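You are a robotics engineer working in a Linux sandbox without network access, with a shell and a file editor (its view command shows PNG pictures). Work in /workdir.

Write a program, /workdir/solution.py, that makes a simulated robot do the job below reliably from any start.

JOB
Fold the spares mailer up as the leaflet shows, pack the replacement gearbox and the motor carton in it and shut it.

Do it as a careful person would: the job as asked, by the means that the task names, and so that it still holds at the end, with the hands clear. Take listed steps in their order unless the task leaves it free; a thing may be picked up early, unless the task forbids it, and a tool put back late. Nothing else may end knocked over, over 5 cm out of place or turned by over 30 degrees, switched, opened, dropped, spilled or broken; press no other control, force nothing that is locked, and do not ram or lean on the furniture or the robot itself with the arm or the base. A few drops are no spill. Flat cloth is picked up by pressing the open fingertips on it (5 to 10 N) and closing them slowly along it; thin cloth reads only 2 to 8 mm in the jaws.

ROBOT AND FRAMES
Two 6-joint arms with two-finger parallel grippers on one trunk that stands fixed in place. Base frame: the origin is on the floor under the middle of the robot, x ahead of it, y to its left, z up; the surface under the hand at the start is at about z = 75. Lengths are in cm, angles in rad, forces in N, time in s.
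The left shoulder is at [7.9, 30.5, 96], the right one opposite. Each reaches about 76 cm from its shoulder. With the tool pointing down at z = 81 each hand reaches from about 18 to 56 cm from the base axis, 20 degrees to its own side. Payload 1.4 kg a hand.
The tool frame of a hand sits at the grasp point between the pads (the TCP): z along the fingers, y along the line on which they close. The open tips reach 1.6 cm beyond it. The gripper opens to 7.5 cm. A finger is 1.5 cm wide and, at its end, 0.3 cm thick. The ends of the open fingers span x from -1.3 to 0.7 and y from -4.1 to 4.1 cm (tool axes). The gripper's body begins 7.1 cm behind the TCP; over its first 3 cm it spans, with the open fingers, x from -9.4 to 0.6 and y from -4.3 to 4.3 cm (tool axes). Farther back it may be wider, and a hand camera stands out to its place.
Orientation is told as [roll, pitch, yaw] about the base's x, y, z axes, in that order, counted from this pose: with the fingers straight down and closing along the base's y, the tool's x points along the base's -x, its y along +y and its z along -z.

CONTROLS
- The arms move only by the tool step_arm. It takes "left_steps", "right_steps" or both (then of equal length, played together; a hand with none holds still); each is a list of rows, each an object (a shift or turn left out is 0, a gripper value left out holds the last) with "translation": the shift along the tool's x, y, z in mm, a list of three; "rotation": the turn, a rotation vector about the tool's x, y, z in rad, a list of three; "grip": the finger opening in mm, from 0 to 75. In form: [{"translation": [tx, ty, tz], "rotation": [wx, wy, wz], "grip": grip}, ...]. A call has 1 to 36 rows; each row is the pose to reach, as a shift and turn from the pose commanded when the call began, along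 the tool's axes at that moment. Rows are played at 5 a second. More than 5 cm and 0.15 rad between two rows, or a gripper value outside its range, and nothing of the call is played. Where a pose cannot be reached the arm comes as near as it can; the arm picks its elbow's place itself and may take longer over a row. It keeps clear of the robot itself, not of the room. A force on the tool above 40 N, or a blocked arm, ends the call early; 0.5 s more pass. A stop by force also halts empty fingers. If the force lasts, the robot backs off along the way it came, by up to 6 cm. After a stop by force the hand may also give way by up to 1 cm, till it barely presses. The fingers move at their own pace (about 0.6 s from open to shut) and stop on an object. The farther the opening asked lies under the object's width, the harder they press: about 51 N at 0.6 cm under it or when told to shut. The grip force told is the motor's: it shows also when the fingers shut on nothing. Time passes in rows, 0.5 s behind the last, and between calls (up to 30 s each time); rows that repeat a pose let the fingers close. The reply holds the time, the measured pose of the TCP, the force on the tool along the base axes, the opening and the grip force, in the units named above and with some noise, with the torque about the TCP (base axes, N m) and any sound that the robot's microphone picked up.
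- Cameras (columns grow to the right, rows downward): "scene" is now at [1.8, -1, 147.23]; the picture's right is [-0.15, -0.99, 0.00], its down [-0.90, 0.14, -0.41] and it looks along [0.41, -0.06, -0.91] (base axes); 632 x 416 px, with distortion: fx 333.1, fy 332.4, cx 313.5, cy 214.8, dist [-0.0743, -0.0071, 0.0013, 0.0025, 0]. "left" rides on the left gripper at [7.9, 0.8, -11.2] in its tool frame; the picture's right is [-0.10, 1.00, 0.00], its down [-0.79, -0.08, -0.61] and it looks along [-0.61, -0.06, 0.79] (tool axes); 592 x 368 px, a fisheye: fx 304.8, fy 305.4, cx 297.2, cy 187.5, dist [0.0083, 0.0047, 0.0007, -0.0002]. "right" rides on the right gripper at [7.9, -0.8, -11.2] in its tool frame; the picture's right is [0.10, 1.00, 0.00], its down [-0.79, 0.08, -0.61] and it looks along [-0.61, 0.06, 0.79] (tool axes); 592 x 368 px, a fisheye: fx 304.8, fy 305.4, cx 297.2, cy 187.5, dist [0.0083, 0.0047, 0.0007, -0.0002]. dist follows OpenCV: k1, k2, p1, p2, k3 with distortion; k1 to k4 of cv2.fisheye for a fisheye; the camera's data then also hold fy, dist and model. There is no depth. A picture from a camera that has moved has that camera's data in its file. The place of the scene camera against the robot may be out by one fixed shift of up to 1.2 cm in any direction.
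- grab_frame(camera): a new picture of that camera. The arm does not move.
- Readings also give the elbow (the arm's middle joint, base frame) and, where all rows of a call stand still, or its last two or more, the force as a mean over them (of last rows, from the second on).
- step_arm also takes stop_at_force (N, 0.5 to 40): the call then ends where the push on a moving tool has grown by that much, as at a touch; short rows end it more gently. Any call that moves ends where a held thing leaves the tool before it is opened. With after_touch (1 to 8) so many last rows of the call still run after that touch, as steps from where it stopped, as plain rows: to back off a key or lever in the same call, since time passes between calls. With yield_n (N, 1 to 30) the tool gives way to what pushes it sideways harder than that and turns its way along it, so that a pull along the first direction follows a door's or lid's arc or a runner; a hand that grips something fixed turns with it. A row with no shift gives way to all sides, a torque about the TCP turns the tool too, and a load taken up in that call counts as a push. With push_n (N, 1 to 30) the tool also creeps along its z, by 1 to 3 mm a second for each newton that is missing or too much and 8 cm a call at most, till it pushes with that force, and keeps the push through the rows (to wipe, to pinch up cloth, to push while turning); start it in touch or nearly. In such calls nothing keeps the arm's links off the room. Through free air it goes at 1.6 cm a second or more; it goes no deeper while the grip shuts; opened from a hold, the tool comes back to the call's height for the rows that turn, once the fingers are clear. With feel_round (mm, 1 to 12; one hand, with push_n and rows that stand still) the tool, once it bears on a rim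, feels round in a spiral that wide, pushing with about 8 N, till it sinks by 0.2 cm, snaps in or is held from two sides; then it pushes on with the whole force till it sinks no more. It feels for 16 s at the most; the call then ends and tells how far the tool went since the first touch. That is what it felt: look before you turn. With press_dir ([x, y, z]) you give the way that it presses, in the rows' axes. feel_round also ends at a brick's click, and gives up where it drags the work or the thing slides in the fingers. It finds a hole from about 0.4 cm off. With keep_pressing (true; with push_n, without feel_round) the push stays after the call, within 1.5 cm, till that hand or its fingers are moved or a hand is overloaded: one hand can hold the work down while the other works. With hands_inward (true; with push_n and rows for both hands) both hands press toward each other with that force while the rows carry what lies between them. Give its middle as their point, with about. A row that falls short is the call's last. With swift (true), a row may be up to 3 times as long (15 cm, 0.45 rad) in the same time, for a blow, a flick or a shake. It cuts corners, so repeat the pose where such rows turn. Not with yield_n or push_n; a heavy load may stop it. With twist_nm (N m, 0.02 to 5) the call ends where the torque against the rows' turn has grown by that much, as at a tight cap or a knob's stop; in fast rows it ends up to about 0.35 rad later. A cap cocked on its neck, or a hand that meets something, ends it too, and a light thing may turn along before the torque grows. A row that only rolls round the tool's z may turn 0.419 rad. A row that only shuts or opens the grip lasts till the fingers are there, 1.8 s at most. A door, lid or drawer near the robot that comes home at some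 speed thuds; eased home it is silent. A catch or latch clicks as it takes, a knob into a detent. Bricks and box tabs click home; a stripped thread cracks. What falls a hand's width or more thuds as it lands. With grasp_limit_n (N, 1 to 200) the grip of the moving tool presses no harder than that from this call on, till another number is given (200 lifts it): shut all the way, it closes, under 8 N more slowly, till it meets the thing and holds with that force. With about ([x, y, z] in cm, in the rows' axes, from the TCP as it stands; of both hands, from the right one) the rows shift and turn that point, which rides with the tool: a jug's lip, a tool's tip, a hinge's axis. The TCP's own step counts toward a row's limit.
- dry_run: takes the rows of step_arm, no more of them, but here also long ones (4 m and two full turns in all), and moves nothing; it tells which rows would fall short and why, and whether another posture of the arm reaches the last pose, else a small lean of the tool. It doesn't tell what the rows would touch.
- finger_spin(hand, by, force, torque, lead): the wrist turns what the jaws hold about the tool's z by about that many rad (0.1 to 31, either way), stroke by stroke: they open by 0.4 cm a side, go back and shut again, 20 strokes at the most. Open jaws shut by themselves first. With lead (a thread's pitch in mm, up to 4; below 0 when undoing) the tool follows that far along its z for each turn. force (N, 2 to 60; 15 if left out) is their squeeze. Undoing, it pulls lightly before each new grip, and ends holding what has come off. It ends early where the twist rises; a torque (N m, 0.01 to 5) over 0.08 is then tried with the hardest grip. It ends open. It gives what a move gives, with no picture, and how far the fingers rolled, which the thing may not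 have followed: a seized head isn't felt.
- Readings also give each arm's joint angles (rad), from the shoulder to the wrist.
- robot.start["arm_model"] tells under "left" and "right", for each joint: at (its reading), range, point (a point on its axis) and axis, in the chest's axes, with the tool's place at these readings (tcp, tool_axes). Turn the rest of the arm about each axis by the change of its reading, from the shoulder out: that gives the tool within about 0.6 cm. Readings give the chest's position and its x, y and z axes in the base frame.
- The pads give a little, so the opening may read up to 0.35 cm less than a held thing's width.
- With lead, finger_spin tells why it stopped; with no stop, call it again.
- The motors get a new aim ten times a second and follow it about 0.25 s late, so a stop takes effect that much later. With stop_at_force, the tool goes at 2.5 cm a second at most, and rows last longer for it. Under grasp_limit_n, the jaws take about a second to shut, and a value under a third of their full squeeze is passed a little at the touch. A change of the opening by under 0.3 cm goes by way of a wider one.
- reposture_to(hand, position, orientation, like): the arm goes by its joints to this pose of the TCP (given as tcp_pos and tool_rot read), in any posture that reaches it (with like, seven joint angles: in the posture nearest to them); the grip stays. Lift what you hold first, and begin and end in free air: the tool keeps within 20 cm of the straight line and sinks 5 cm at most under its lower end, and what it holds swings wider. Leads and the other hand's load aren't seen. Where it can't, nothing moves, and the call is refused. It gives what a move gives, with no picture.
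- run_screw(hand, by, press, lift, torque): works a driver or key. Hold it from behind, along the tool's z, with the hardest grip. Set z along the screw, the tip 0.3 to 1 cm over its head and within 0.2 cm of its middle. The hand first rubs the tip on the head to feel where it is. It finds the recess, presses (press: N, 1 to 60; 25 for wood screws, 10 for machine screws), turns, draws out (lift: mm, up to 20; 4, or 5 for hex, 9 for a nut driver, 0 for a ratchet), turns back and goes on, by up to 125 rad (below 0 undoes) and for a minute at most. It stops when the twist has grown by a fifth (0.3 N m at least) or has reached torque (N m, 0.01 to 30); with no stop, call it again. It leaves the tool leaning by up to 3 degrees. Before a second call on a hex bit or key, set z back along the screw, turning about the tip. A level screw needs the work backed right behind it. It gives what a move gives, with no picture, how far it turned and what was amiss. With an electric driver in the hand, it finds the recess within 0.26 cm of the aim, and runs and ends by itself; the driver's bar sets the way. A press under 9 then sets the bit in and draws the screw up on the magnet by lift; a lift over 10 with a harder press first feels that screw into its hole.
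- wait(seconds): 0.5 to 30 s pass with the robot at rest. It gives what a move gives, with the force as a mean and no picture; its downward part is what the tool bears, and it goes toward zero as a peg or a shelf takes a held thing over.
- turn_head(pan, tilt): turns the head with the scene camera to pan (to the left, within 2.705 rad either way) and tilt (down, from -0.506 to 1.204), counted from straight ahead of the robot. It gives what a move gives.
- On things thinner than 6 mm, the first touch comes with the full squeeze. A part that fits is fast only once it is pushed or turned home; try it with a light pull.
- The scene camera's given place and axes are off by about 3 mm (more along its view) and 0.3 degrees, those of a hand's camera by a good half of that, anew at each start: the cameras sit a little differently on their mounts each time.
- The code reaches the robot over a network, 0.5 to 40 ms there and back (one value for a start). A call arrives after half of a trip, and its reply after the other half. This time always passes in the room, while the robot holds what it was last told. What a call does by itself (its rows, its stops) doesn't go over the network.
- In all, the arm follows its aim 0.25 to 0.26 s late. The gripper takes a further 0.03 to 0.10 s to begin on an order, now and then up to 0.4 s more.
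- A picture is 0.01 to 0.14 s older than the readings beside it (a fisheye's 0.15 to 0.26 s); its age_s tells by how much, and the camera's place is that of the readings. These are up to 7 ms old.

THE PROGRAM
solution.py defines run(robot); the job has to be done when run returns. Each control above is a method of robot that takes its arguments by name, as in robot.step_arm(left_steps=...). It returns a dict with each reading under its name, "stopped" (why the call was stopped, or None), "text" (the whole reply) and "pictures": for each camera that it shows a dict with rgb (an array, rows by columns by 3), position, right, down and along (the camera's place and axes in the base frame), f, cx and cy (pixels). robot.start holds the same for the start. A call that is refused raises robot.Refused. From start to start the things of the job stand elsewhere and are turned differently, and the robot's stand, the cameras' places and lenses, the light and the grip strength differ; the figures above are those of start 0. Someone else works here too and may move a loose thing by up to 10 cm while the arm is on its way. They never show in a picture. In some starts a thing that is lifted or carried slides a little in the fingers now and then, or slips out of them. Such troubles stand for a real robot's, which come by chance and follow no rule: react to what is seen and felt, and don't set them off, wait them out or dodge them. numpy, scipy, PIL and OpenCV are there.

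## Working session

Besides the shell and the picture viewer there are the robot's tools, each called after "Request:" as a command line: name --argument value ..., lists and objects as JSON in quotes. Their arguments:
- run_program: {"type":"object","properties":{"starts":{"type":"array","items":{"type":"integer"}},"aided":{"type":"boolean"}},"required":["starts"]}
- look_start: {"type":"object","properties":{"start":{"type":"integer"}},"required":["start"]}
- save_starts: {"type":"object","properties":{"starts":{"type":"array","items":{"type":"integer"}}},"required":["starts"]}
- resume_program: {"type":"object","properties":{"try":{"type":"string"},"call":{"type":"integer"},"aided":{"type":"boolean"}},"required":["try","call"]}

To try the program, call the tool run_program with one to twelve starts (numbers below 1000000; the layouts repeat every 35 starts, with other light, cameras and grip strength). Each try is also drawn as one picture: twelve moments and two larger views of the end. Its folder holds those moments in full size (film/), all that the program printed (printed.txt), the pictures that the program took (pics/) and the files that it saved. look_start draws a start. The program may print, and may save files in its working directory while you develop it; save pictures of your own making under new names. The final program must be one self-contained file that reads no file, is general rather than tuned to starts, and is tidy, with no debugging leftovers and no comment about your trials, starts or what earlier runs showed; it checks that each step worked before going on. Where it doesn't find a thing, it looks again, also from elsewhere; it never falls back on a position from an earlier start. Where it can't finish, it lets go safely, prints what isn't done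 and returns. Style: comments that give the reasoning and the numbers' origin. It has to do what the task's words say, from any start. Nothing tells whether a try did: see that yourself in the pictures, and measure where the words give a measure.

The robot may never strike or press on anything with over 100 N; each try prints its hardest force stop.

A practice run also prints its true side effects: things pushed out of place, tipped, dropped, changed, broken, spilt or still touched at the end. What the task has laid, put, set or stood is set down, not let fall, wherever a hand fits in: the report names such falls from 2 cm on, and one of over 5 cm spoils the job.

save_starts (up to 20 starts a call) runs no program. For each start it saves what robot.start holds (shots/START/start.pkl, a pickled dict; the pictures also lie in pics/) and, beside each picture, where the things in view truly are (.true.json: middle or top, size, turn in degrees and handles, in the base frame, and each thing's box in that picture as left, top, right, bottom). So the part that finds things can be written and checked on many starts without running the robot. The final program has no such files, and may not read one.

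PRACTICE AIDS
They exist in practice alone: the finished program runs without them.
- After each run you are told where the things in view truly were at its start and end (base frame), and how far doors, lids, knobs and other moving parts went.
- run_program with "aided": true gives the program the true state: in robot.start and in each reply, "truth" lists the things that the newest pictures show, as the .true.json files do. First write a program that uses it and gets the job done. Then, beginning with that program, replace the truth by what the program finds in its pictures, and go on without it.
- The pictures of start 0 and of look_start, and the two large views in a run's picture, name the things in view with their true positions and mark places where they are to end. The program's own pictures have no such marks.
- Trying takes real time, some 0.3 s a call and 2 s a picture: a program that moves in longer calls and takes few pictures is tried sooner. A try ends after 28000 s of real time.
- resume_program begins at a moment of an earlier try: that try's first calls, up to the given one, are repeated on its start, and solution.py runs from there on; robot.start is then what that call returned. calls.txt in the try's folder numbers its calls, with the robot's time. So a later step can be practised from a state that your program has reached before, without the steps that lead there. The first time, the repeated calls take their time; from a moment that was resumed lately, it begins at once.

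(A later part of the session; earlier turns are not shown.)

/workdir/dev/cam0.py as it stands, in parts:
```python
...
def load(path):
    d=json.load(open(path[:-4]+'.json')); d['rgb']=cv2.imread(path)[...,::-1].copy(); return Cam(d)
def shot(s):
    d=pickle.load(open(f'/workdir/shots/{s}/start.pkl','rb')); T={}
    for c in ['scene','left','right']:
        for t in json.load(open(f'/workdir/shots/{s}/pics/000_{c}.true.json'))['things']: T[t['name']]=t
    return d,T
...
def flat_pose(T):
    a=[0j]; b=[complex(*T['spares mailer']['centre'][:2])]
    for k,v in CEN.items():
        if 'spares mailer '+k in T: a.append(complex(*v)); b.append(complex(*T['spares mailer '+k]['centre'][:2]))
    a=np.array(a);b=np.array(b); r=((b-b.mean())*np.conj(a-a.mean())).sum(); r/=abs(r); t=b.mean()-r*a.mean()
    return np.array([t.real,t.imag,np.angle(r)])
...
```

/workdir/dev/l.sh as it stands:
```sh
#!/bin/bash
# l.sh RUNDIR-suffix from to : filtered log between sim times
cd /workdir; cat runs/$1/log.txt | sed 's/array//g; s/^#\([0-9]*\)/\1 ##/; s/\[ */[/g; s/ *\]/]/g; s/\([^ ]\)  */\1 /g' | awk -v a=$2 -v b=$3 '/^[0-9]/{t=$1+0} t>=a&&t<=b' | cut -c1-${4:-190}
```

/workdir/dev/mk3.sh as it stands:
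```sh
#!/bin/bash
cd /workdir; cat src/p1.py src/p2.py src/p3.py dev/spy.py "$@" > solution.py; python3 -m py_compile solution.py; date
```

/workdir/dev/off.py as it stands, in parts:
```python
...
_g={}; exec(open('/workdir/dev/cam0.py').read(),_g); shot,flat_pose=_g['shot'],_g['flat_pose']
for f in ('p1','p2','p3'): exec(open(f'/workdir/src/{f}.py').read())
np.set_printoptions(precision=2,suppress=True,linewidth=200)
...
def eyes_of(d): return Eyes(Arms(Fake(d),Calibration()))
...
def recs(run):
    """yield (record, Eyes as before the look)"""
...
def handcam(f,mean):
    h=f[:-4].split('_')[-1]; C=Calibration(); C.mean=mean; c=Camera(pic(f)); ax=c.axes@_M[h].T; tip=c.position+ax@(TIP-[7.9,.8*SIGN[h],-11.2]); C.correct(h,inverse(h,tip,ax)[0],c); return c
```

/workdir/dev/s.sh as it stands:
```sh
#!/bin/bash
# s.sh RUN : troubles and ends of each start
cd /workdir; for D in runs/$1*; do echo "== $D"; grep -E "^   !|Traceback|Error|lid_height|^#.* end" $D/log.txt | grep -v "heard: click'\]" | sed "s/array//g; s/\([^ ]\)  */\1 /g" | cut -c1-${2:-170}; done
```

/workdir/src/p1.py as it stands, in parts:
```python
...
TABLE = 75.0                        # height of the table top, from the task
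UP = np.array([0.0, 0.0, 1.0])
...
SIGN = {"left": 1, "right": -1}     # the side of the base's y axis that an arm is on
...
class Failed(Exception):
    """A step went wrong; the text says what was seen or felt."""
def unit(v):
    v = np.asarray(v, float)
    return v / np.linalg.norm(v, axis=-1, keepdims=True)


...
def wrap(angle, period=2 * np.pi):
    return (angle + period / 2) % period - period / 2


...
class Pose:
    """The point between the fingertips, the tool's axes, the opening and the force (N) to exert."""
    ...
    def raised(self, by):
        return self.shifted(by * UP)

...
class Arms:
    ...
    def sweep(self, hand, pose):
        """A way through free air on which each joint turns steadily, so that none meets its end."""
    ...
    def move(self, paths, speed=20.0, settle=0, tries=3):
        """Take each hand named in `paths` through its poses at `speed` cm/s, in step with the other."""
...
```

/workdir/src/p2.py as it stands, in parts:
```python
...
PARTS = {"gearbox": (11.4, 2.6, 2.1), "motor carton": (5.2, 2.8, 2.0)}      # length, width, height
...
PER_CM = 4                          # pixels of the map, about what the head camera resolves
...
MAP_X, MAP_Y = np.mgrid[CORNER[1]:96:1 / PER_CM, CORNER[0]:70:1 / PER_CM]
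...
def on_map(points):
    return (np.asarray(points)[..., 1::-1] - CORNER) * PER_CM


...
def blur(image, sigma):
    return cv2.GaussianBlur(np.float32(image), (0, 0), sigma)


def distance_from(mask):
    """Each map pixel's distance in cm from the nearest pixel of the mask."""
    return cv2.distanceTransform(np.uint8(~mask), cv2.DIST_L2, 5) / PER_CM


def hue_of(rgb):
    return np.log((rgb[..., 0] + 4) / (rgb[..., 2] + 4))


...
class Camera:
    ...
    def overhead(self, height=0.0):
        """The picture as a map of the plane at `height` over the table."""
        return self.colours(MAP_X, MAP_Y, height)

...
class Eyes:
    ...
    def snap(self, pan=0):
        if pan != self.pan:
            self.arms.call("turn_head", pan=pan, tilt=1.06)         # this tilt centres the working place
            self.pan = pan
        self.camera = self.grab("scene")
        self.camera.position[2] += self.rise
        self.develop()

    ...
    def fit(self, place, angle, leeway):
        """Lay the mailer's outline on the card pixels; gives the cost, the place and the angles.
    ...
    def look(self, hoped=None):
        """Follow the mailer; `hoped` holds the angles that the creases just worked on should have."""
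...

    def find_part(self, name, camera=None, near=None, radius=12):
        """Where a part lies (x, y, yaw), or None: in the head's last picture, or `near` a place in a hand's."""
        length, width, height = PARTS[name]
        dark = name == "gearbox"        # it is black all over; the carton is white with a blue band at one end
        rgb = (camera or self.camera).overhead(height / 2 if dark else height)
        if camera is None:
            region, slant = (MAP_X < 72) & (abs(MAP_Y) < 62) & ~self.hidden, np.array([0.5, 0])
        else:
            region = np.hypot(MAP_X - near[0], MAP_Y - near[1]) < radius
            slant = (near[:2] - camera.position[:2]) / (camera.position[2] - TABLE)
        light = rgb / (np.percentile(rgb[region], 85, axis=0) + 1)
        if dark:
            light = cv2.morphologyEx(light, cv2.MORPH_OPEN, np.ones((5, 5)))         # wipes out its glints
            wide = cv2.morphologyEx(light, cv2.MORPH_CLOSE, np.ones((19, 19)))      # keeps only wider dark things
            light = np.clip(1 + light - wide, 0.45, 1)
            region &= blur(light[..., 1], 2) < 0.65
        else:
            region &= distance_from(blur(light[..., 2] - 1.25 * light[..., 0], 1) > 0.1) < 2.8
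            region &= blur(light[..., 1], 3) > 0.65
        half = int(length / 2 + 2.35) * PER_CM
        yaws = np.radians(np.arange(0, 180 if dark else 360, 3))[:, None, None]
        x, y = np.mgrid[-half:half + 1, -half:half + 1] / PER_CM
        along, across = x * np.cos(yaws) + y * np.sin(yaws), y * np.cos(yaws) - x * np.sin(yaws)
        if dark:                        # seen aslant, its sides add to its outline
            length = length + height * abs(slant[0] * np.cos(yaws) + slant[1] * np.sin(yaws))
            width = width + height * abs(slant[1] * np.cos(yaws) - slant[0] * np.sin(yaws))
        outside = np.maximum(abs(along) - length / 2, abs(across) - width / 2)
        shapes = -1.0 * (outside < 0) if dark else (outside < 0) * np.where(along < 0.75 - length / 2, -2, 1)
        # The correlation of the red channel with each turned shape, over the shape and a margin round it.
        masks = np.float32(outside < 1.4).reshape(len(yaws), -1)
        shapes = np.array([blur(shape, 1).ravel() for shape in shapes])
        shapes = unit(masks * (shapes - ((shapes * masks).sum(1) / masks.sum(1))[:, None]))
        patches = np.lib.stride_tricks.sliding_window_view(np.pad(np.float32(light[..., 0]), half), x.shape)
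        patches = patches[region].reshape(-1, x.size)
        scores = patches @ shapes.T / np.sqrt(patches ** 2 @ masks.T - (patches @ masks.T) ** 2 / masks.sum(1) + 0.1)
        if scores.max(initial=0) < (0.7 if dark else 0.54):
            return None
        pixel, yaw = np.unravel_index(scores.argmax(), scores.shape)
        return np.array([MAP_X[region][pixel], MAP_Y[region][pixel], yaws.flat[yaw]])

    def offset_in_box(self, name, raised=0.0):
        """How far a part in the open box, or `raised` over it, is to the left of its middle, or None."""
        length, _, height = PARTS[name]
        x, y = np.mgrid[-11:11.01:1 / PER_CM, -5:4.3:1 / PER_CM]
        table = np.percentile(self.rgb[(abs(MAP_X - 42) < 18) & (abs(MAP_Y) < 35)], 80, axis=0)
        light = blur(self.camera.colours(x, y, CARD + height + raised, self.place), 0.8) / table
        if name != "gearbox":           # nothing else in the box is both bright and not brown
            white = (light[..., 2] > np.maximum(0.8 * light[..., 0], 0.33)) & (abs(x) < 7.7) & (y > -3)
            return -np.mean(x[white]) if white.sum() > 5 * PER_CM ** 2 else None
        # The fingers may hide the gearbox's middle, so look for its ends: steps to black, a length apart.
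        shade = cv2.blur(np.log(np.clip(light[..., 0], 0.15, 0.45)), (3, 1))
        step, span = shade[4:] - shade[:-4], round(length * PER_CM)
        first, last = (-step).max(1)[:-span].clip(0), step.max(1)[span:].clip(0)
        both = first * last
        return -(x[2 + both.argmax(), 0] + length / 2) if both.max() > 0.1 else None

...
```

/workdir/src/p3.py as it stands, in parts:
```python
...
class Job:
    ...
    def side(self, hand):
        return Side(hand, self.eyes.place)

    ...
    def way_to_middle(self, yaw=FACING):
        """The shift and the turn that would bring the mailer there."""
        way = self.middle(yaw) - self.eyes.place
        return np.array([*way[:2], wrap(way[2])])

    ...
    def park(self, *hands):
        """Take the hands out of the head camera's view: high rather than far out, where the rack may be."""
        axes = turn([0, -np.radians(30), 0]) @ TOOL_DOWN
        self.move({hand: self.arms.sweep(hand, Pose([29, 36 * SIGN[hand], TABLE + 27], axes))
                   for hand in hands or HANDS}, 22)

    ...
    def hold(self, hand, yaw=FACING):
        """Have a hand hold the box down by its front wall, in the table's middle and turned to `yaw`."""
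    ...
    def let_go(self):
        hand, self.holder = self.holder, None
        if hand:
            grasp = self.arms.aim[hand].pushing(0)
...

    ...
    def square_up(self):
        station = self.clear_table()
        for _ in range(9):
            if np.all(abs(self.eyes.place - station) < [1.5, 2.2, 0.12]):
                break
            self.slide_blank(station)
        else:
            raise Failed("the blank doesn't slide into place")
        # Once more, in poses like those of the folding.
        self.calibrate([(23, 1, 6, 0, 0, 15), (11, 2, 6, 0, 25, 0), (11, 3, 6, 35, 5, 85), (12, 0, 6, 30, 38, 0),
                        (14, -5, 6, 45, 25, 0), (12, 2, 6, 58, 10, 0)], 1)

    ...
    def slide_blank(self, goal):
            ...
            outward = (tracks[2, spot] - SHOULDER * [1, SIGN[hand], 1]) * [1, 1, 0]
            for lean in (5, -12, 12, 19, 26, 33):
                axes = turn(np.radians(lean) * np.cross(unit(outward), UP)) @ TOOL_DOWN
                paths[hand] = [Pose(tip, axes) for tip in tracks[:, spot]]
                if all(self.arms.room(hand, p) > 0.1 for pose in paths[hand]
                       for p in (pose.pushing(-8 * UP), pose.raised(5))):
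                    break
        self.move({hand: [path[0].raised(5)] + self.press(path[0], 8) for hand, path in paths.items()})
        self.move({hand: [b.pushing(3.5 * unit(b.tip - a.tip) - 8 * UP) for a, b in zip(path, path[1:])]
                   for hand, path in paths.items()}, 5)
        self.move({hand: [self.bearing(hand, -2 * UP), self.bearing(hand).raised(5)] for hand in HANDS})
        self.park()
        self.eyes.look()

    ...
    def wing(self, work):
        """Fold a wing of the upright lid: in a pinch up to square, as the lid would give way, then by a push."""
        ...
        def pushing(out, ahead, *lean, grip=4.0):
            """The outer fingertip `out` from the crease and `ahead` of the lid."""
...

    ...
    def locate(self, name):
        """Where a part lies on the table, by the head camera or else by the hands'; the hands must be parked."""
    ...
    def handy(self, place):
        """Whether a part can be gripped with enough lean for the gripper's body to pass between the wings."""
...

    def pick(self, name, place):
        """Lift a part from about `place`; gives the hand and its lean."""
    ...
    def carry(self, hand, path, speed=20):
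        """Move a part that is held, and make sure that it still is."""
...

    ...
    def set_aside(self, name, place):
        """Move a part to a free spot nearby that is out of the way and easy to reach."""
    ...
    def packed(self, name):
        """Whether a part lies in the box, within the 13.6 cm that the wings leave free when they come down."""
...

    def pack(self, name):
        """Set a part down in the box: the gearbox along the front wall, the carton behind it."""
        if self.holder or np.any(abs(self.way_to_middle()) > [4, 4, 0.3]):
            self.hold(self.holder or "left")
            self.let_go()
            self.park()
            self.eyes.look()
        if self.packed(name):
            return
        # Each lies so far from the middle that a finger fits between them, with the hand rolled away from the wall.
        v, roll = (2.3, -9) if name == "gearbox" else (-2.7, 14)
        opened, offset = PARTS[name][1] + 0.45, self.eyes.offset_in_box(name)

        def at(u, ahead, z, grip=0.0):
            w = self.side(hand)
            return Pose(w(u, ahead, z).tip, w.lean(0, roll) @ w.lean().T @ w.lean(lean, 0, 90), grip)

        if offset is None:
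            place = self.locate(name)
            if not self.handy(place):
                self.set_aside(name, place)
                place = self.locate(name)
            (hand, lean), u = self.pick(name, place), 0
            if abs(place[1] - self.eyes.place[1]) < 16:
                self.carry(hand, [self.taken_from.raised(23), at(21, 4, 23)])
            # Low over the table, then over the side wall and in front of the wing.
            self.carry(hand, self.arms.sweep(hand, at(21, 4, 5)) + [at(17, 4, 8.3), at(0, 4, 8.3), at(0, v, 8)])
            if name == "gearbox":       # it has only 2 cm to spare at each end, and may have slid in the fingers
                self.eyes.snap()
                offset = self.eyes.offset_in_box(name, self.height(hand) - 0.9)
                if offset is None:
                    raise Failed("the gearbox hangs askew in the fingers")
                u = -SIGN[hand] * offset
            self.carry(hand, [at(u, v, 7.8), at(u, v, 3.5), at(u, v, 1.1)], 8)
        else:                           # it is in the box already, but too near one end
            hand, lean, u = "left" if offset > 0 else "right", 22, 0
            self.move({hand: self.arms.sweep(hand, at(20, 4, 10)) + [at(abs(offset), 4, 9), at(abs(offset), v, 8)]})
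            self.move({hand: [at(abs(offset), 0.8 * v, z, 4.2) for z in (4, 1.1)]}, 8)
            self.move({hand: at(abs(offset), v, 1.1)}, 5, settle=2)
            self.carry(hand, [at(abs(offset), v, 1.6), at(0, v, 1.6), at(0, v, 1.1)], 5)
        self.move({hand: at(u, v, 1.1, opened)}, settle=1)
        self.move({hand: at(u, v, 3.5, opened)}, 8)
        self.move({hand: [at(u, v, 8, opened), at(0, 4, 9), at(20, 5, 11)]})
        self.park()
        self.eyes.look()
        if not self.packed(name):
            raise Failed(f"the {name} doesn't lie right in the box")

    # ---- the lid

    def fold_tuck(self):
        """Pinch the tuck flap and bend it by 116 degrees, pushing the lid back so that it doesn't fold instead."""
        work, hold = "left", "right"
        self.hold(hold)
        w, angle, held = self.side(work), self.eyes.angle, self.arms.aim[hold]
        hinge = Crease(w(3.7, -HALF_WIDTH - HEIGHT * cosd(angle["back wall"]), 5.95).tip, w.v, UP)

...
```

View /workdir/tmp/m.png

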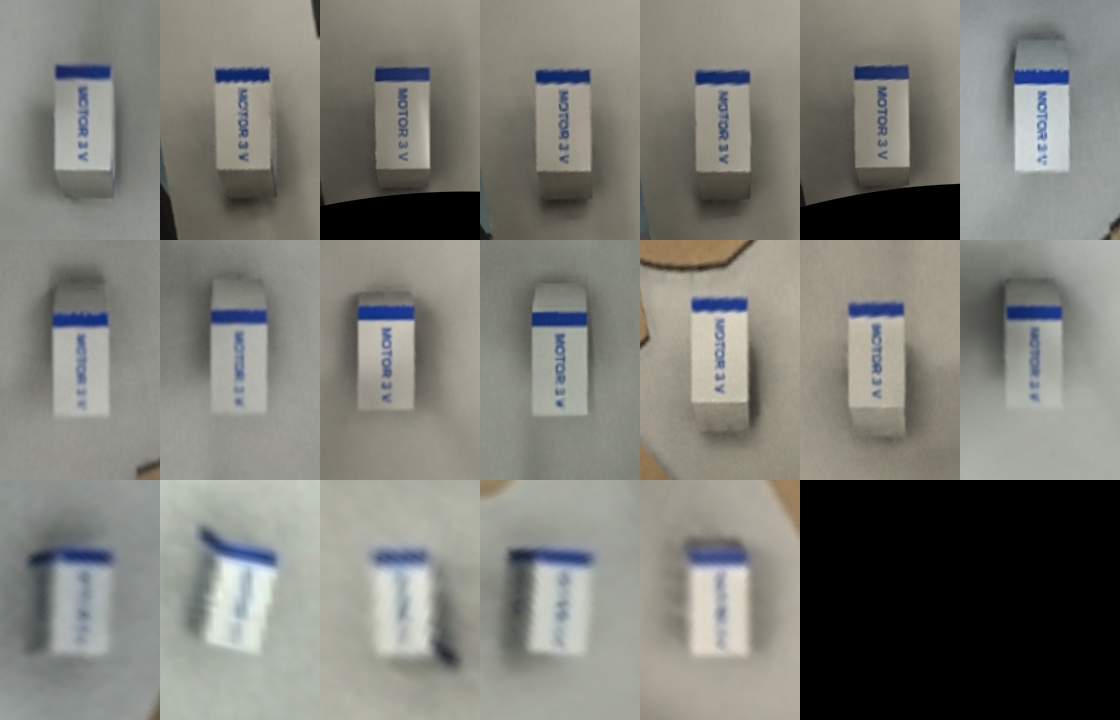

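```bash
cd /workdir && cat > dev/ed.py <<'E'
def sub(f,a,b):
    f='/workdir/src/'+f+'.py'; s=open(f).read(); assert s.count(a)==1,(f,a,s.count(a)); open(f,'w').write(s.replace(a,b))
def cut(f,a,z,b):
    """replace from the start of a up to (not including) z"""
    f='/workdir/src/'+f+'.py'; s=open(f).read(); assert s.count(a)==1,(f,a,s.count(a)); i=s.index(a); j=s.index(z,i+1); open(f,'w').write(s[:i]+b+s[j:])
E
python3 - <<'E'
exec(open('/workdir/dev/ed.py').read())
cut('p2','    def find_part(','    def offset_in_box','''    def find_part(self, name, camera=None, near=None, radius=12):
        """Where a part lies (x, y, yaw), or None: in the head's last picture, or `near` a place in a hand's."""
        length, width, height = PARTS[name]
        dark = name == "gearbox"
        rgb = (camera or self.camera).overhead(height / 2 if dark else height)
        if camera is None:
            region, slant = (MAP_X < 72) & (abs(MAP_Y) < 62) & ~self.hidden, np.array([0.5, 0])
        else:
            region = np.hypot(MAP_X - near[0], MAP_Y - near[1]) < radius
            slant = (near[:2] - camera.position[:2]) / (camera.position[2] - TABLE)
        red, green, blue = np.moveaxis(np.float32(rgb / (np.percentile(rgb[region], 85, axis=0) + 1)), -1, 0)
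        half = int(length / 2 + 2.35) * PER_CM
        yaws = np.radians(np.arange(0, 180 if dark else 360, 3))[:, None, None]
        x, y = np.mgrid[-half:half + 1, -half:half + 1] / PER_CM
        along, across = x * np.cos(yaws) + y * np.sin(yaws), y * np.cos(yaws) - x * np.sin(yaws)
        if dark:                        # black all over, so seen aslant its sides add to its outline
            length = length + height * abs(slant[0] * np.cos(yaws) + slant[1] * np.sin(yaws))
            width = width + height * abs(slant[1] * np.cos(yaws) - slant[0] * np.sin(yaws))
        outside = np.maximum(abs(along) - length / 2, abs(across) - width / 2)
        if dark:
            red = cv2.morphologyEx(red, cv2.MORPH_OPEN, np.ones((5, 5)))            # wipes out its glints
            wide = cv2.morphologyEx(red, cv2.MORPH_CLOSE, np.ones((19, 19)))        # keeps only wider dark things
            red = np.clip(1 + red - wide, 0.45, 1)
            region &= blur(red, 2) < 0.65
            scores = likeness(red, region, outside > 0, outside < 1.4)
        else:                           # white, with a blue band across one end and blue letters along its middle
            tint = np.clip((blue - np.maximum(red, green)) / (blue + 0.3), 0, 0.25)
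            band, letters = along < 0.75 - length / 2, (abs(along - 0.3) < 1.9) & (abs(across) < 0.3)
            region &= (distance_from(blur(tint, 1) > 0.12) < 2.8) & (blur(green, 3) > 0.4)
            scores = (likeness(red, region, (outside < 0) * (1 - 3 * band - letters), outside < 1.4)
                      + likeness(tint, region, (outside < 0) * (2 * band + letters), outside < 1.4)) / 2
        self.score=scores.max(initial=0)
        if scores.max(initial=0) < (0.7 if dark else 0.6):
            return None
        pixel, yaw = np.unravel_index(scores.argmax(), scores.shape)
        return np.array([MAP_X[region][pixel], MAP_Y[region][pixel], yaws.flat[yaw]])

''')
sub('p2','''def hue_of(rgb):''','''def likeness(image, region, shapes, masks):
    """The correlation of each shape, over its mask, with the image round each pixel of the region."""
    patches = np.lib.stride_tricks.sliding_window_view(np.pad(image, shapes.shape[1] // 2), shapes.shape[1:])
    patches, masks = patches[region].reshape(-1, shapes[0].size), np.float32(masks).reshape(len(shapes), -1)
    shapes = np.array([blur(shape, 1).ravel() for shape in shapes])
    shapes = unit(masks * (shapes - ((shapes * masks).sum(1) / masks.sum(1))[:, None]))
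    return patches @ shapes.T / np.sqrt(patches ** 2 @ masks.T - (patches @ masks.T) ** 2 / masks.sum(1) + 0.05)


def hue_of(rgb):''')
E
cat > tmp/t_part.py <<'E'
exec(open('/workdir/dev/off.py').read())
def err(r,p): return 'None' if r is None else f"{np.hypot(*(r-p)[:2]):.1f}/{np.degrees(wrap(r[2]-p[2],np.pi)):.0f}"
d,T=shot(0); E=eyes_of(d)
for name in PARTS:
    o=[]
    for run,n,f,mean,p in pickle.load(open('tmp/handset.pkl','rb')):
        if n==name: r=E.find_part(n,handcam(f,mean),p+[2,1,0]); o.append(f"{run.split('start')[1]}:{err(r,p)}@{E.score:.2f}")
    print(name,' '.join(o))
o=[];fa=[]
for s in range(35):
    d,T=shot(s); E=eyes_of(d); E.pan=0; E.snap()
    if 'motor carton' not in T: continue
    t=T['motor carton']; fp=flat_pose(T); off=E.fit(fp,E.angle,{})[1]-fp; p=np.array([*(t['centre'][:2]+off[:2]),np.radians(t['yaw'])])
    r=E.find_part('motor carton'); c,w=np.int32(on_map(p)); o.append(f"{s}:{err(r,p)}@{E.score:.2f}{'H' if E.hidden[w,c] else ''}")
    E.hidden|=np.hypot(MAP_X-p[0],MAP_Y-p[1])<7; E.find_part('motor carton'); fa.append(E.score)
print(' '.join(o)); print('false',np.sort(fa)[-6:])
o=[];fa=[]
for run in sorted(glob.glob('runs/054_*')):
    for k,(e,E) in enumerate(recs(run)):
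        if k not in (1,6): continue
        E.snap(); t=e['parts']['motor carton']; off=e['place']-e['true'][0]; p=np.array([*(t['centre'][:2]+off[:2]),np.radians(t['yaw'])])
        r=E.find_part('motor carton'); o.append(f"{run[14:]}:{err(r,p)}@{E.score:.2f}")
        E.hidden|=np.hypot(MAP_X-p[0],MAP_Y-p[1])<7; E.find_part('motor carton'); fa.append(E.score)
print(' '.join(o)); print('false',np.sort(fa)[-6:])
E
python3 tmp/t_part.py
```

```text
gearbox 10:0.7/-2@0.94 12:0.4/-2@0.94 18:0.7/-1@0.95 18:0.7/-1@0.91 21:0.3/-1@0.94 21:0.3/0@0.92 23:0.2/-2@0.94 23:None@0.67 26:0.3/1@0.96 26:0.4/-3@0.91 3:0.9/-1@0.96 3:0.5/-1@0.92 32:0.1/-2@0.94 32:0.2/-3@0.92 33:0.6/0@0.95 33:0.4/0@0.89 7:0.5/-2@0.92
motor carton 10:0.3/1@0.85 12:0.2/1@0.74 12:0.3/1@0.73 12:0.2/1@0.77 12:0.3/1@0.71 12:0.2/1@0.75 12:0.3/1@0.73 12:0.2/1@0.75 12:0.3/1@0.75 12:0.2/1@0.74 12:0.3/1@0.73 12:0.2/1@0.75 12:0.3/1@0.77 12:0.2/1@0.74 12:0.3/1@0.74 12:0.2/1@0.75 12:0.3/1@0.73 18:0.2/1@0.87 21:0.2/1@0.89 21:0.1/3@0.86 23:0.8/0@0.85 26:0.3/0@0.87 3:0.6/-1@0.83 3:0.3/-1@0.83 32:0.3/-3@0.78 32:0.1/2@0.84 33:0.2/1@0.84 33:0.3/3@0.87 7:0.2/-2@0.81 7:0.2/3@0.82
0:0.0/3@0.84 1:0.2/-2@0.84 2:0.1/-2@0.91 3:0.4/5@0.82 4:0.4/0@0.84 5:0.1/6@0.82 6:0.2/9@0.72 7:0.2/-2@0.86 8:0.1/4@0.88 9:None@0.48H 10:0.3/-2@0.81 11:0.2/0@0.86 12:0.1/1@0.86 13:4.5/-5@0.73 14:0.1/2@0.82 15:4.6/1@0.61H 16:0.3/2@0.86 17:0.1/-3@0.62 18:0.3/-2@0.83 19:0.0/0@0.93 20:None@0.44H 21:0.1/1@0.83 22:0.2/1@0.87 23:0.2/0@0.86 24:0.3/0@0.90 25:0.1/5@0.81 26:0.1/0@0.84 27:0.2/4@0.83 28:None@0.52H 29:0.3/-9@0.81 30:0.2/0@0.92 31:0.3/1@0.90 32:0.2/3@0.88 33:0.0/1@0.90 34:0.4/2@0.83
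false [0.55 0.55 0.56 0.57 0.58 0.61]
10:0.6/1@0.83 10:0.5/-2@0.83 12:0.3/1@0.84 12:0.5/1@0.84 18:0.3/-2@0.83 18:0.2/-3@0.92 21:0.1/1@0.84 21:0.1/-3@0.91 23:0.1/0@0.92 23:0.1/-3@0.89 26:0.3/-6@0.86 26:0.4/-6@0.86 3:0.3/5@0.81 3:0.5/5@0.89 32:0.5/-3@0.90 32:0.5/-4@0.91 33:0.4/1@0.89 33:0.5/0@0.90 7:0.7/-2@0.88 7:0.7/-3@0.93
false [0.52 0.52 0.52 0.53 0.59 0.59]
```

```bash
cd /workdir && python3 - <<'E'
exec(open('/workdir/dev/ed.py').read())
sub('p2','''        self.score=scores.max(initial=0)
        if scores.max(initial=0) < (0.7 if dark else 0.6):''','''        if scores.max(initial=0) < (0.7 if dark else 0.66):''')
cut('p3','    def pack(self, name):','    # ---- the lid','''    def pack(self, name):
        """Set a part down in the box: the gearbox along the back wall, the carton a finger's width before it."""
        if self.holder or np.any(abs(self.way_to_middle()) > [4, 4, 0.3]):
            self.hold(self.holder or "left")
            self.let_go()
            self.park()
            self.eyes.look()
        if self.packed(name):
            return
        u, v, offset = 0, -2.6 if name == "gearbox" else 1.6, self.eyes.offset_in_box(name)

        def at(u, v, z, grip=0.0):
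            """The nearer the lid, the more the hand rolls away from it; in front it lets the head see the part."""
            w, roll = self.side(hand), np.interp(v, (-2.6, 1.6, 3), (14, 0, -9))
            return Pose(w(u, v, z).tip, w.lean(0, roll) @ w.lean().T @ w.lean(lean, 0, 90), grip)

        if offset is None:
            place = self.locate(name)
            if not self.handy(place):
                self.set_aside(name, place)
                place = self.locate(name)
            hand, lean = self.pick(name, place)
            if abs(place[1] - self.eyes.place[1]) < 16:
                self.carry(hand, [self.taken_from.raised(23), at(21, 3, 23)])
            # Low over the table, then over the side wall and in front of the wing.
            self.carry(hand, self.arms.sweep(hand, at(21, 3, 5)) + [at(17, 4, 8.3), at(0, 4, 8.3), at(0, 3, 8)])
            if name == "gearbox":       # it has only 2 cm to spare at each end, and may have slid in the fingers
                self.eyes.snap()
                offset = self.eyes.offset_in_box(name, self.height(hand) - 0.9)
                if offset is None:
                    raise Failed("the gearbox hangs askew in the fingers")
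                u = -SIGN[hand] * offset
            self.carry(hand, [at(u, 1.6, 7.6), at(u, v, 3.5), at(u, v, 1.1)], 8)
        else:                           # it is in the box already, but too near one end
            hand, lean, there = "left" if offset > 0 else "right", 22, abs(offset)
            self.move({hand: self.arms.sweep(hand, at(20, 4, 10)) + [at(there, 4, 9), at(there, 1.6, 8)]})
            self.move({hand: [at(there, 0.8 * v, z, 4.2) for z in (4, 1.1)]}, 8)
            self.move({hand: at(there, v, 1.1)}, 5, settle=2)
            self.carry(hand, [at(there, v, 1.6), at(0, v, 1.6), at(0, v, 1.1)], 5)
        opened = PARTS[name][1] + 0.45
        self.move({hand: at(u, v, 1.1, opened)}, settle=1)
        self.move({hand: at(u, v, 3.5, opened)}, 8)
        self.move({hand: [at(u, 1.6, 8, opened), at(0, 4, 9), at(20, 5, 11)]})
        self.park()
        self.eyes.look()
        if not self.packed(name):
            raise Failed(f"the {name} doesn't lie right in the box")

''')
sub('p3','''        for _ in range(9):
            if np.all(abs(self.eyes.place - station) < [1.5, 2.2, 0.12]):
                break
''','''        for slack in [1] * 5 + [2] * 4:
            if np.all(abs(self.eyes.place - station) / slack < [1.5, 2.2, 0.12]):
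                break
''')
sub('p3','''        self.move({hand: [b.pushing(3.5 * unit(b.tip - a.tip) - 8 * UP) for a, b in zip(path, path[1:])]
                   for hand, path in paths.items()}, 5)
''','''        self.move({hand: [b.raised(self.height(hand) - 0.3).pushing(4 * unit(b.tip - a.tip) - 8 * UP)
                          for a, b in zip(path, path[1:])] for hand, path in paths.items()}, 5)
''')
E
dev/l.sh 054_start18 122 135 170; grep -h "^#" runs/054_start3/log.txt | cut -c1-60
```

```text
122 crank+19: R[6.2 2.6 3.8]F[-4 1 3]w0.00 | M[33.6, -1.0, 75.1] 6.0 t0 F=68 B=0
123 crank+19: R[5.4 2.6 4.]F[-4 1 2]w0.00 | F=80
124 crank+19: R[4.5 2.6 4.]F[-5 0 0]w0.00 | F=94
125 crank+19: R[3.4 2.6 3.8]F[-6 0 -1]w0.00 | F=111
126 crank+19: R[2.4 2.6 3.2]F[-7 0 -3]w0.00 | F=130
127 crank+19: R[1.8 2.7 2.7]F[-14 -1 -12]w0.00 | F=141 lfe=-10 rfe=-10
128 front_wall+10: R[2. 2.7 2.4]F[-6 0 -13]w0.00 | lfe=-17 rfe=-17
128 look call 99 pic 37 cost 2 at [34.5 0.] 6 err [0.9 1.] -0.3 F:140 LID:12 T:3 lfe:0(-17) rfe:0(-17)
   ! 129.0 call 100 ["left hand out of reach, approached as far as the arm can: row 2 (row 2: the arm would meet the robot's body; short by 2.0 cm and 0.105 rad)"]
#0 call 0 survey M[45.5, -6.8, 75.1] -86.0 t0
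#15 call 15 square_up M[45.5, -6.8, 75.1] -86.0 t0
#106 call 80 long_walls M[41.5, 0.3, 75.2] -5.0 t0
#200 call 137 hold('left',) M[41.5, -1.0, 75.1] -3.0 t0 F=86
#213 call 145 ears('left',) M[42.3, 0.0, 75.2] -90.0 t0 F=86
#269 call 172 side_wall('left',) M[42.4, -0.2, 75.2] -92.0 t
#305 call 198 wing('left',) M[42.4, -0.4, 75.2] -92.0 t0 F=8
#332 call 207 ears('right',) M[42.4, -0.4, 75.2] -93.0 t0 F=
#388 call 233 side_wall('right',) M[42.6, -0.2, 75.2] -91.0 
#419 call 254 wing('right',) M[42.6, -0.1, 75.2] -90.0 t0 F=
#446 call 263 pack('gearbox',) M[42.6, -0.1, 75.2] -90.0 t0 
#481 call 284 pack('motor carton',) M[42.3, 0.0, 75.1] -90.0
#506 call 298 pack('gearbox',) M[42.5, 0.1, 75.1] -89.0 t0 F
#506 call 299 fold_tuck M[42.5, 0.1, 75.1] -89.0 t0 F=87 B=8
#542 call 312 lower_lid M[44.6, -0.6, 75.1] -92.0 t0 F=83 B=
#568 call 324 shut M[40.9, 1.7, 75.1] 178.0 t0 F=85 B=79 LID
#620 end M[40.9, 2.0, 75.1] 179.0 t0 F=91 B=89 LID=94 T=86 l
```

```bash
cd /workdir && dev/l.sh 054_start18 129 142 170; dev/mk3.sh
```

```text
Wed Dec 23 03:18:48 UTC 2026
```

Request:
run_program --starts '[10,12,18,23,36,37,40,41,43,44,46,50]' --aided true

```text
start 10: the program ran to its end; ended at 582 s after 314 calls; force stops 0; side effects: none; picture: runs/055_start10/film.png
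truly, at the start (base frame, cm): spares mailer middle [47.6, 2.3, 75.1], turned -95.0 degrees; replacement gearbox middle [57.2, 41.5, 76.0], turned -157.0 degrees; spares mailer inside top [48.0, 2.3, 75.3], turned -95.0 degrees; motor carton middle [62.4, -22.6, 76.0], turned 107.0 degrees; packing box middle [3.0, 73.0, 79.0], turned 3.0 degrees; spares mailer right inner wall middle [45.9, -15.9, 75.1], turned to -0.0 degrees (shut 90.0, open 0.0); packing box lid middle [2.5, 82.0, 89.0], turned to 105.0 degrees (shut 0.0, open 120.0); spares mailer left inner wall middle [49.3, 20.5, 75.1], turned to -0.0 degrees (shut 90.0, open 0.0); spares mailer right wall top middle [46.2, -12.7, 75.1], turned to -0.0 degrees (shut 90.0, open 0.0); spares mailer left front ear middle [41.2, 13.5, 75.1], turned to -0.0 degrees (shut 90.0, open 0.0)
truly, at the end (base frame, cm): spares mailer middle [41.4, 1.4, 75.1], turned 180.0 degrees; replacement gearbox middle [41.9, -1.8, 76.3], turned 0.0 degrees; spares mailer inside top [41.4, 1.0, 75.3], turned 180.0 degrees; spares mailer right wall top middle [32.9, 1.4, 81.1], turned to 78.5 degrees (shut 90.0, open 0.0); spares mailer front wall middle [41.4, 6.0, 78.1], turned to 91.1 degrees (shut 90.0, open 0.0); spares mailer right outer wall middle [32.6, 1.4, 78.1], turned to 89.6 degrees (shut 90.0, open 0.0); spares mailer right lid wing middle [33.8, 1.0, 78.7], turned to 92.4 degrees (shut 90.0, open 0.0); spares mailer right back ear middle [32.9, -1.3, 78.0], turned to 89.4 degrees (shut 90.0, open 0.0); spares mailer back wall middle [41.4, -3.3, 78.1], turned to 89.5 degrees (shut 90.0, open 0.0); spares mailer lid middle [41.4, 1.2, 80.8], turned to 93.5 degrees (shut 90.0, open 0.0)
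truly, parts that move: spares mailer right inner wall turns from 90 (shut) to 0 (open) degrees: -0 at the start, -0 to 110 on the way, 100.6 at the end; packing box lid turns from 0 (shut) to 120 (open) degrees: 105 at the start, 105 to 105 on the way, 105 at the end; spares mailer left inner wall turns from 90 (shut) to 0 (open) degrees: -0 at the start, -0 to 109.9 on the way, 101 at the end; spares mailer right wall top turns from 90 (shut) to 0 (open) degrees: -0 at the start, -0 to 95.3 on the way, 78.5 at the end; spares mailer left front ear turns from 90 (shut) to 0 (open) degrees: -0 at the start, -17.9 to 155.8 on the way, 89.3 at the end; spares mailer left wall top turns from 90 (shut) to 0 (open) degrees: -0 at the start, -0 to 83.3 on the way, 78.1 at the end; spares mailer left outer wall turns from 90 (shut) to 0 (open) degrees: -0 at the start, -0 to 90.5 on the way, 89.6 at the end; spares mailer right front ear turns from 90 (shut) to 0 (open) degrees: -0 at the start, -17.9 to 152.2 on the way, 89.3 at the end
The mailer is folded, packed and shut.

start 12: the program ran to its end; ended at 583 s after 329 calls; force stops 0; side effects: none; picture: runs/055_start12/film.png
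truly, at the start (base frame, cm): spares mailer middle [37.8, -5.9, 75.1], turned -80.0 degrees; replacement gearbox middle [28.2, 34.2, 76.0], turned -94.0 degrees; spares mailer inside top [38.2, -5.9, 75.3], turned -80.0 degrees; motor carton middle [24.6, -21.1, 76.0], turned -100.0 degrees; spares mailer left inner wall middle [34.6, 12.1, 75.1], turned to -0.0 degrees (shut 90.0, open 0.0); spares mailer left wall top middle [35.2, 8.9, 75.1], turned to -0.0 degrees (shut 90.0, open 0.0); spares mailer front wall middle [30.3, -7.2, 75.1], turned to 0.0 degrees (shut 90.0, open 0.0); spares mailer right front ear middle [32.2, -17.6, 75.1], turned to -0.0 degrees (shut 90.0, open 0.0); spares mailer left outer wall middle [35.7, 5.7, 75.1], turned to -0.0 degrees (shut 90.0, open 0.0); spares mailer left front ear middle [28.6, 3.1, 75.1], turned to -0.0 degrees (shut 90.0, open 0.0); spares mailer right outer wall middle [39.8, -17.6, 75.1], turned to -0.0 degrees (shut 90.0, open 0.0); spares mailer left back ear middle [43.3, 5.7, 75.1], turned to 0.0 degrees (shut 90.0, open 0.0); spares mailer right wall top middle [40.4, -20.8, 75.1], turned to -0.0 degrees (shut 90.0, open 0.0); spares mailer right inner wall middle [40.9, -23.9, 75.1], turned to -0.0 degrees (shut 90.0, open 0.0); spares mailer right back ear middle [46.9, -15.0, 75.1], turned to 0.0 degrees (shut 90.0, open 0.0); spares mailer back wall middle [45.3, -4.6, 75.1], turned to -0.0 degrees (shut 90.0, open 0.0)
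truly, at the end (base frame, cm): spares mailer middle [41.2, 1.3, 75.1], turned -178.0 degrees; replacement gearbox middle [41.7, -1.9, 76.3], turned 2.0 degrees; spares mailer inside top [41.3, 0.9, 75.3], turned -178.0 degrees; spares mailer front wall middle [41.1, 5.8, 78.1], turned to 91.2 degrees (shut 90.0, open 0.0); spares mailer right wall top middle [32.7, 0.9, 81.1], turned to 77.9 degrees (shut 90.0, open 0.0); spares mailer right outer wall middle [32.4, 0.9, 78.1], turned to 89.6 degrees (shut 90.0, open 0.0); spares mailer right lid wing middle [33.8, 0.6, 78.7], turned to 95.7 degrees (shut 90.0, open 0.0); spares mailer lid middle [41.3, 1.0, 80.8], turned to 93.5 degrees (shut 90.0, open 0.0); spares mailer right back ear middle [32.9, -1.8, 78.0], turned to 89.4 degrees (shut 90.0, open 0.0); spares mailer back wall middle [41.4, -3.4, 78.1], turned to 89.4 degrees (shut 90.0, open 0.0)
truly, parts that move: spares mailer left inner wall turns from 90 (shut) to 0 (open) degrees: -0 at the start, -0 to 112.9 on the way, 100.8 at the end; spares mailer left wall top turns from 90 (shut) to 0 (open) degrees: -0 at the start, -0 to 93.8 on the way, 78.4 at the end; spares mailer front wall turns from 90 (shut) to 0 (open) degrees: 0 at the start, 0 to 143.8 on the way, 91.2 at the end; spares mailer right front ear turns from 90 (shut) to 0 (open) degrees: -0 at the start, -15.6 to 153 on the way, 89.4 at the end; spares mailer left outer wall turns from 90 (shut) to 0 (open) degrees: -0 at the start, -0 to 90.4 on the way, 89.6 at the end; spares mailer left front ear turns from 90 (shut) to 0 (open) degrees: -0 at the start, -15.6 to 144.6 on the way, 89.4 at the end; spares mailer right outer wall turns from 90 (shut) to 0 (open) degrees: -0 at the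 start, -0 to 90.5 on the way, 89.6 at the end; spares mailer left back ear turns from 90 (shut) to 0 (open) degrees: 0 at the start, -18.5 to 137.2 on the way, 89.5 at the end
The mailer is folded, packed and shut.

start 18: the program ran to its end; ended at 634 s after 358 calls; force stops 0; side effects: none; picture: runs/055_start18/film.png
truly, at the start (base frame, cm): spares mailer middle [39.0, -1.1, 75.1], turned 84.0 degrees; replacement gearbox middle [46.5, 38.8, 76.0], turned 106.0 degrees; spares mailer inside top [38.6, -1.0, 75.3], turned 84.0 degrees; motor carton middle [33.8, -30.8, 76.0], turned 41.0 degrees; spares mailer left back ear middle [30.4, -10.7, 75.1], turned to 0.0 degrees (shut 90.0, open 0.0); spares mailer left outer wall middle [37.7, -12.8, 75.1], turned to -0.0 degrees (shut 90.0, open 0.0); spares mailer left wall top middle [37.3, -16.0, 75.1], turned to -0.0 degrees (shut 90.0, open 0.0); spares mailer left inner wall middle [37.0, -19.2, 75.1], turned to -0.0 degrees (shut 90.0, open 0.0); spares mailer left lid wing middle [23.0, -9.2, 75.1], turned to 0.0 degrees (shut 90.0, open 0.0); spares mailer back wall middle [31.4, -0.2, 75.1], turned to -0.0 degrees (shut 90.0, open 0.0); spares mailer right back ear middle [32.7, 10.2, 75.1], turned to 0.0 degrees (shut 90.0, open 0.0); spares mailer right lid wing middle [25.1, 10.3, 75.1], turned to 0.0 degrees (shut 90.0, open 0.0); spares mailer left front ear middle [45.2, -12.3, 75.1], turned to -0.0 degrees (shut 90.0, open 0.0); spares mailer lid middle [24.0, 0.6, 75.1], turned to -0.0 degrees (shut 90.0, open 0.0); spares mailer right wall top middle [40.6, 13.9, 75.1], turned to -0.0 degrees (shut 90.0, open 0.0); spares mailer right inner wall middle [41.0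, 17.1, 75.1], turned to -0.0 degrees (shut 90.0, open 0.0)
truly, at the end (base frame, cm): spares mailer middle [41.2, 0.7, 75.1], turned 180.0 degrees; replacement gearbox middle [41.4, -2.5, 76.3], turned 0.0 degrees; spares mailer inside top [41.2, 0.3, 75.3], turned 180.0 degrees; motor carton middle [41.0, 2.0, 76.3], turned -5.0 degrees; spares mailer right wall top middle [32.7, 0.8, 81.1], turned to 77.6 degrees (shut 90.0, open 0.0); spares mailer front wall middle [41.2, 5.3, 78.1], turned to 91.1 degrees (shut 90.0, open 0.0); spares mailer tuck flap middle [41.2, 5.0, 78.0], turned to 86.0 degrees (shut 90.0, open 0.0); spares mailer right inner wall middle [33.0, 0.8, 78.3], turned to 101.6 degrees (shut 90.0, open 0.0); spares mailer right outer wall middle [32.3, 0.8, 78.1], turned to 89.7 degrees (shut 90.0, open 0.0); spares mailer right lid wing middle [33.6, 0.4, 78.7], turned to 94.5 degrees (shut 90.0, open 0.0); spares mailer lid middle [41.2, 0.5, 80.8], turned to 93.4 degrees (shut 90.0, open 0.0); spares mailer right back ear middle [32.6, -1.9, 78.0], turned to 89.4 degrees (shut 90.0, open 0.0); spares mailer back wall middle [41.1, -4.0, 78.1], turned to 89.5 degrees (shut 90.0, open 0.0)
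truly, parts that move: spares mailer left back ear turns from 90 (shut) to 0 (open) degrees: 0 at the start, -13.3 to 154.3 on the way, 89.4 at the end; spares mailer left outer wall turns from 90 (shut) to 0 (open) degrees: -0 at the start, -0 to 90.5 on the way, 89.6 at the end; spares mailer left wall top turns from 90 (shut) to 0 (open) degrees: -0 at the start, -0 to 94.5 on the way, 78 at the end; spares mailer left inner wall turns from 90 (shut) to 0 (open) degrees: -0 at the start, -0 to 109.9 on the way, 101.2 at the end; spares mailer left lid wing turns from 90 (shut) to 0 (open) degrees: 0 at the start, 0 to 164.2 on the way, 96.5 at the end; spares mailer back wall turns from 90 (shut) to 0 (open) degrees: -0 at the start, -0 to 142.5 on the way, 89.5 at the end; spares mailer right back ear turns from 90 (shut) to 0 (open) degrees: 0 at the start, -13.3 to 136.7 on the way, 89.4 at the end; spares mailer right lid wing turns from 90 (shut) to 0 (open) degrees: 0 at the start, 0 to 158.6 on the way, 94.5 at the end
The mailer is folded, packed and shut.

start 23: the program ran to its end; ended at 633 s after 391 calls; force stops 0; side effects: none; picture: runs/055_start23/film.png
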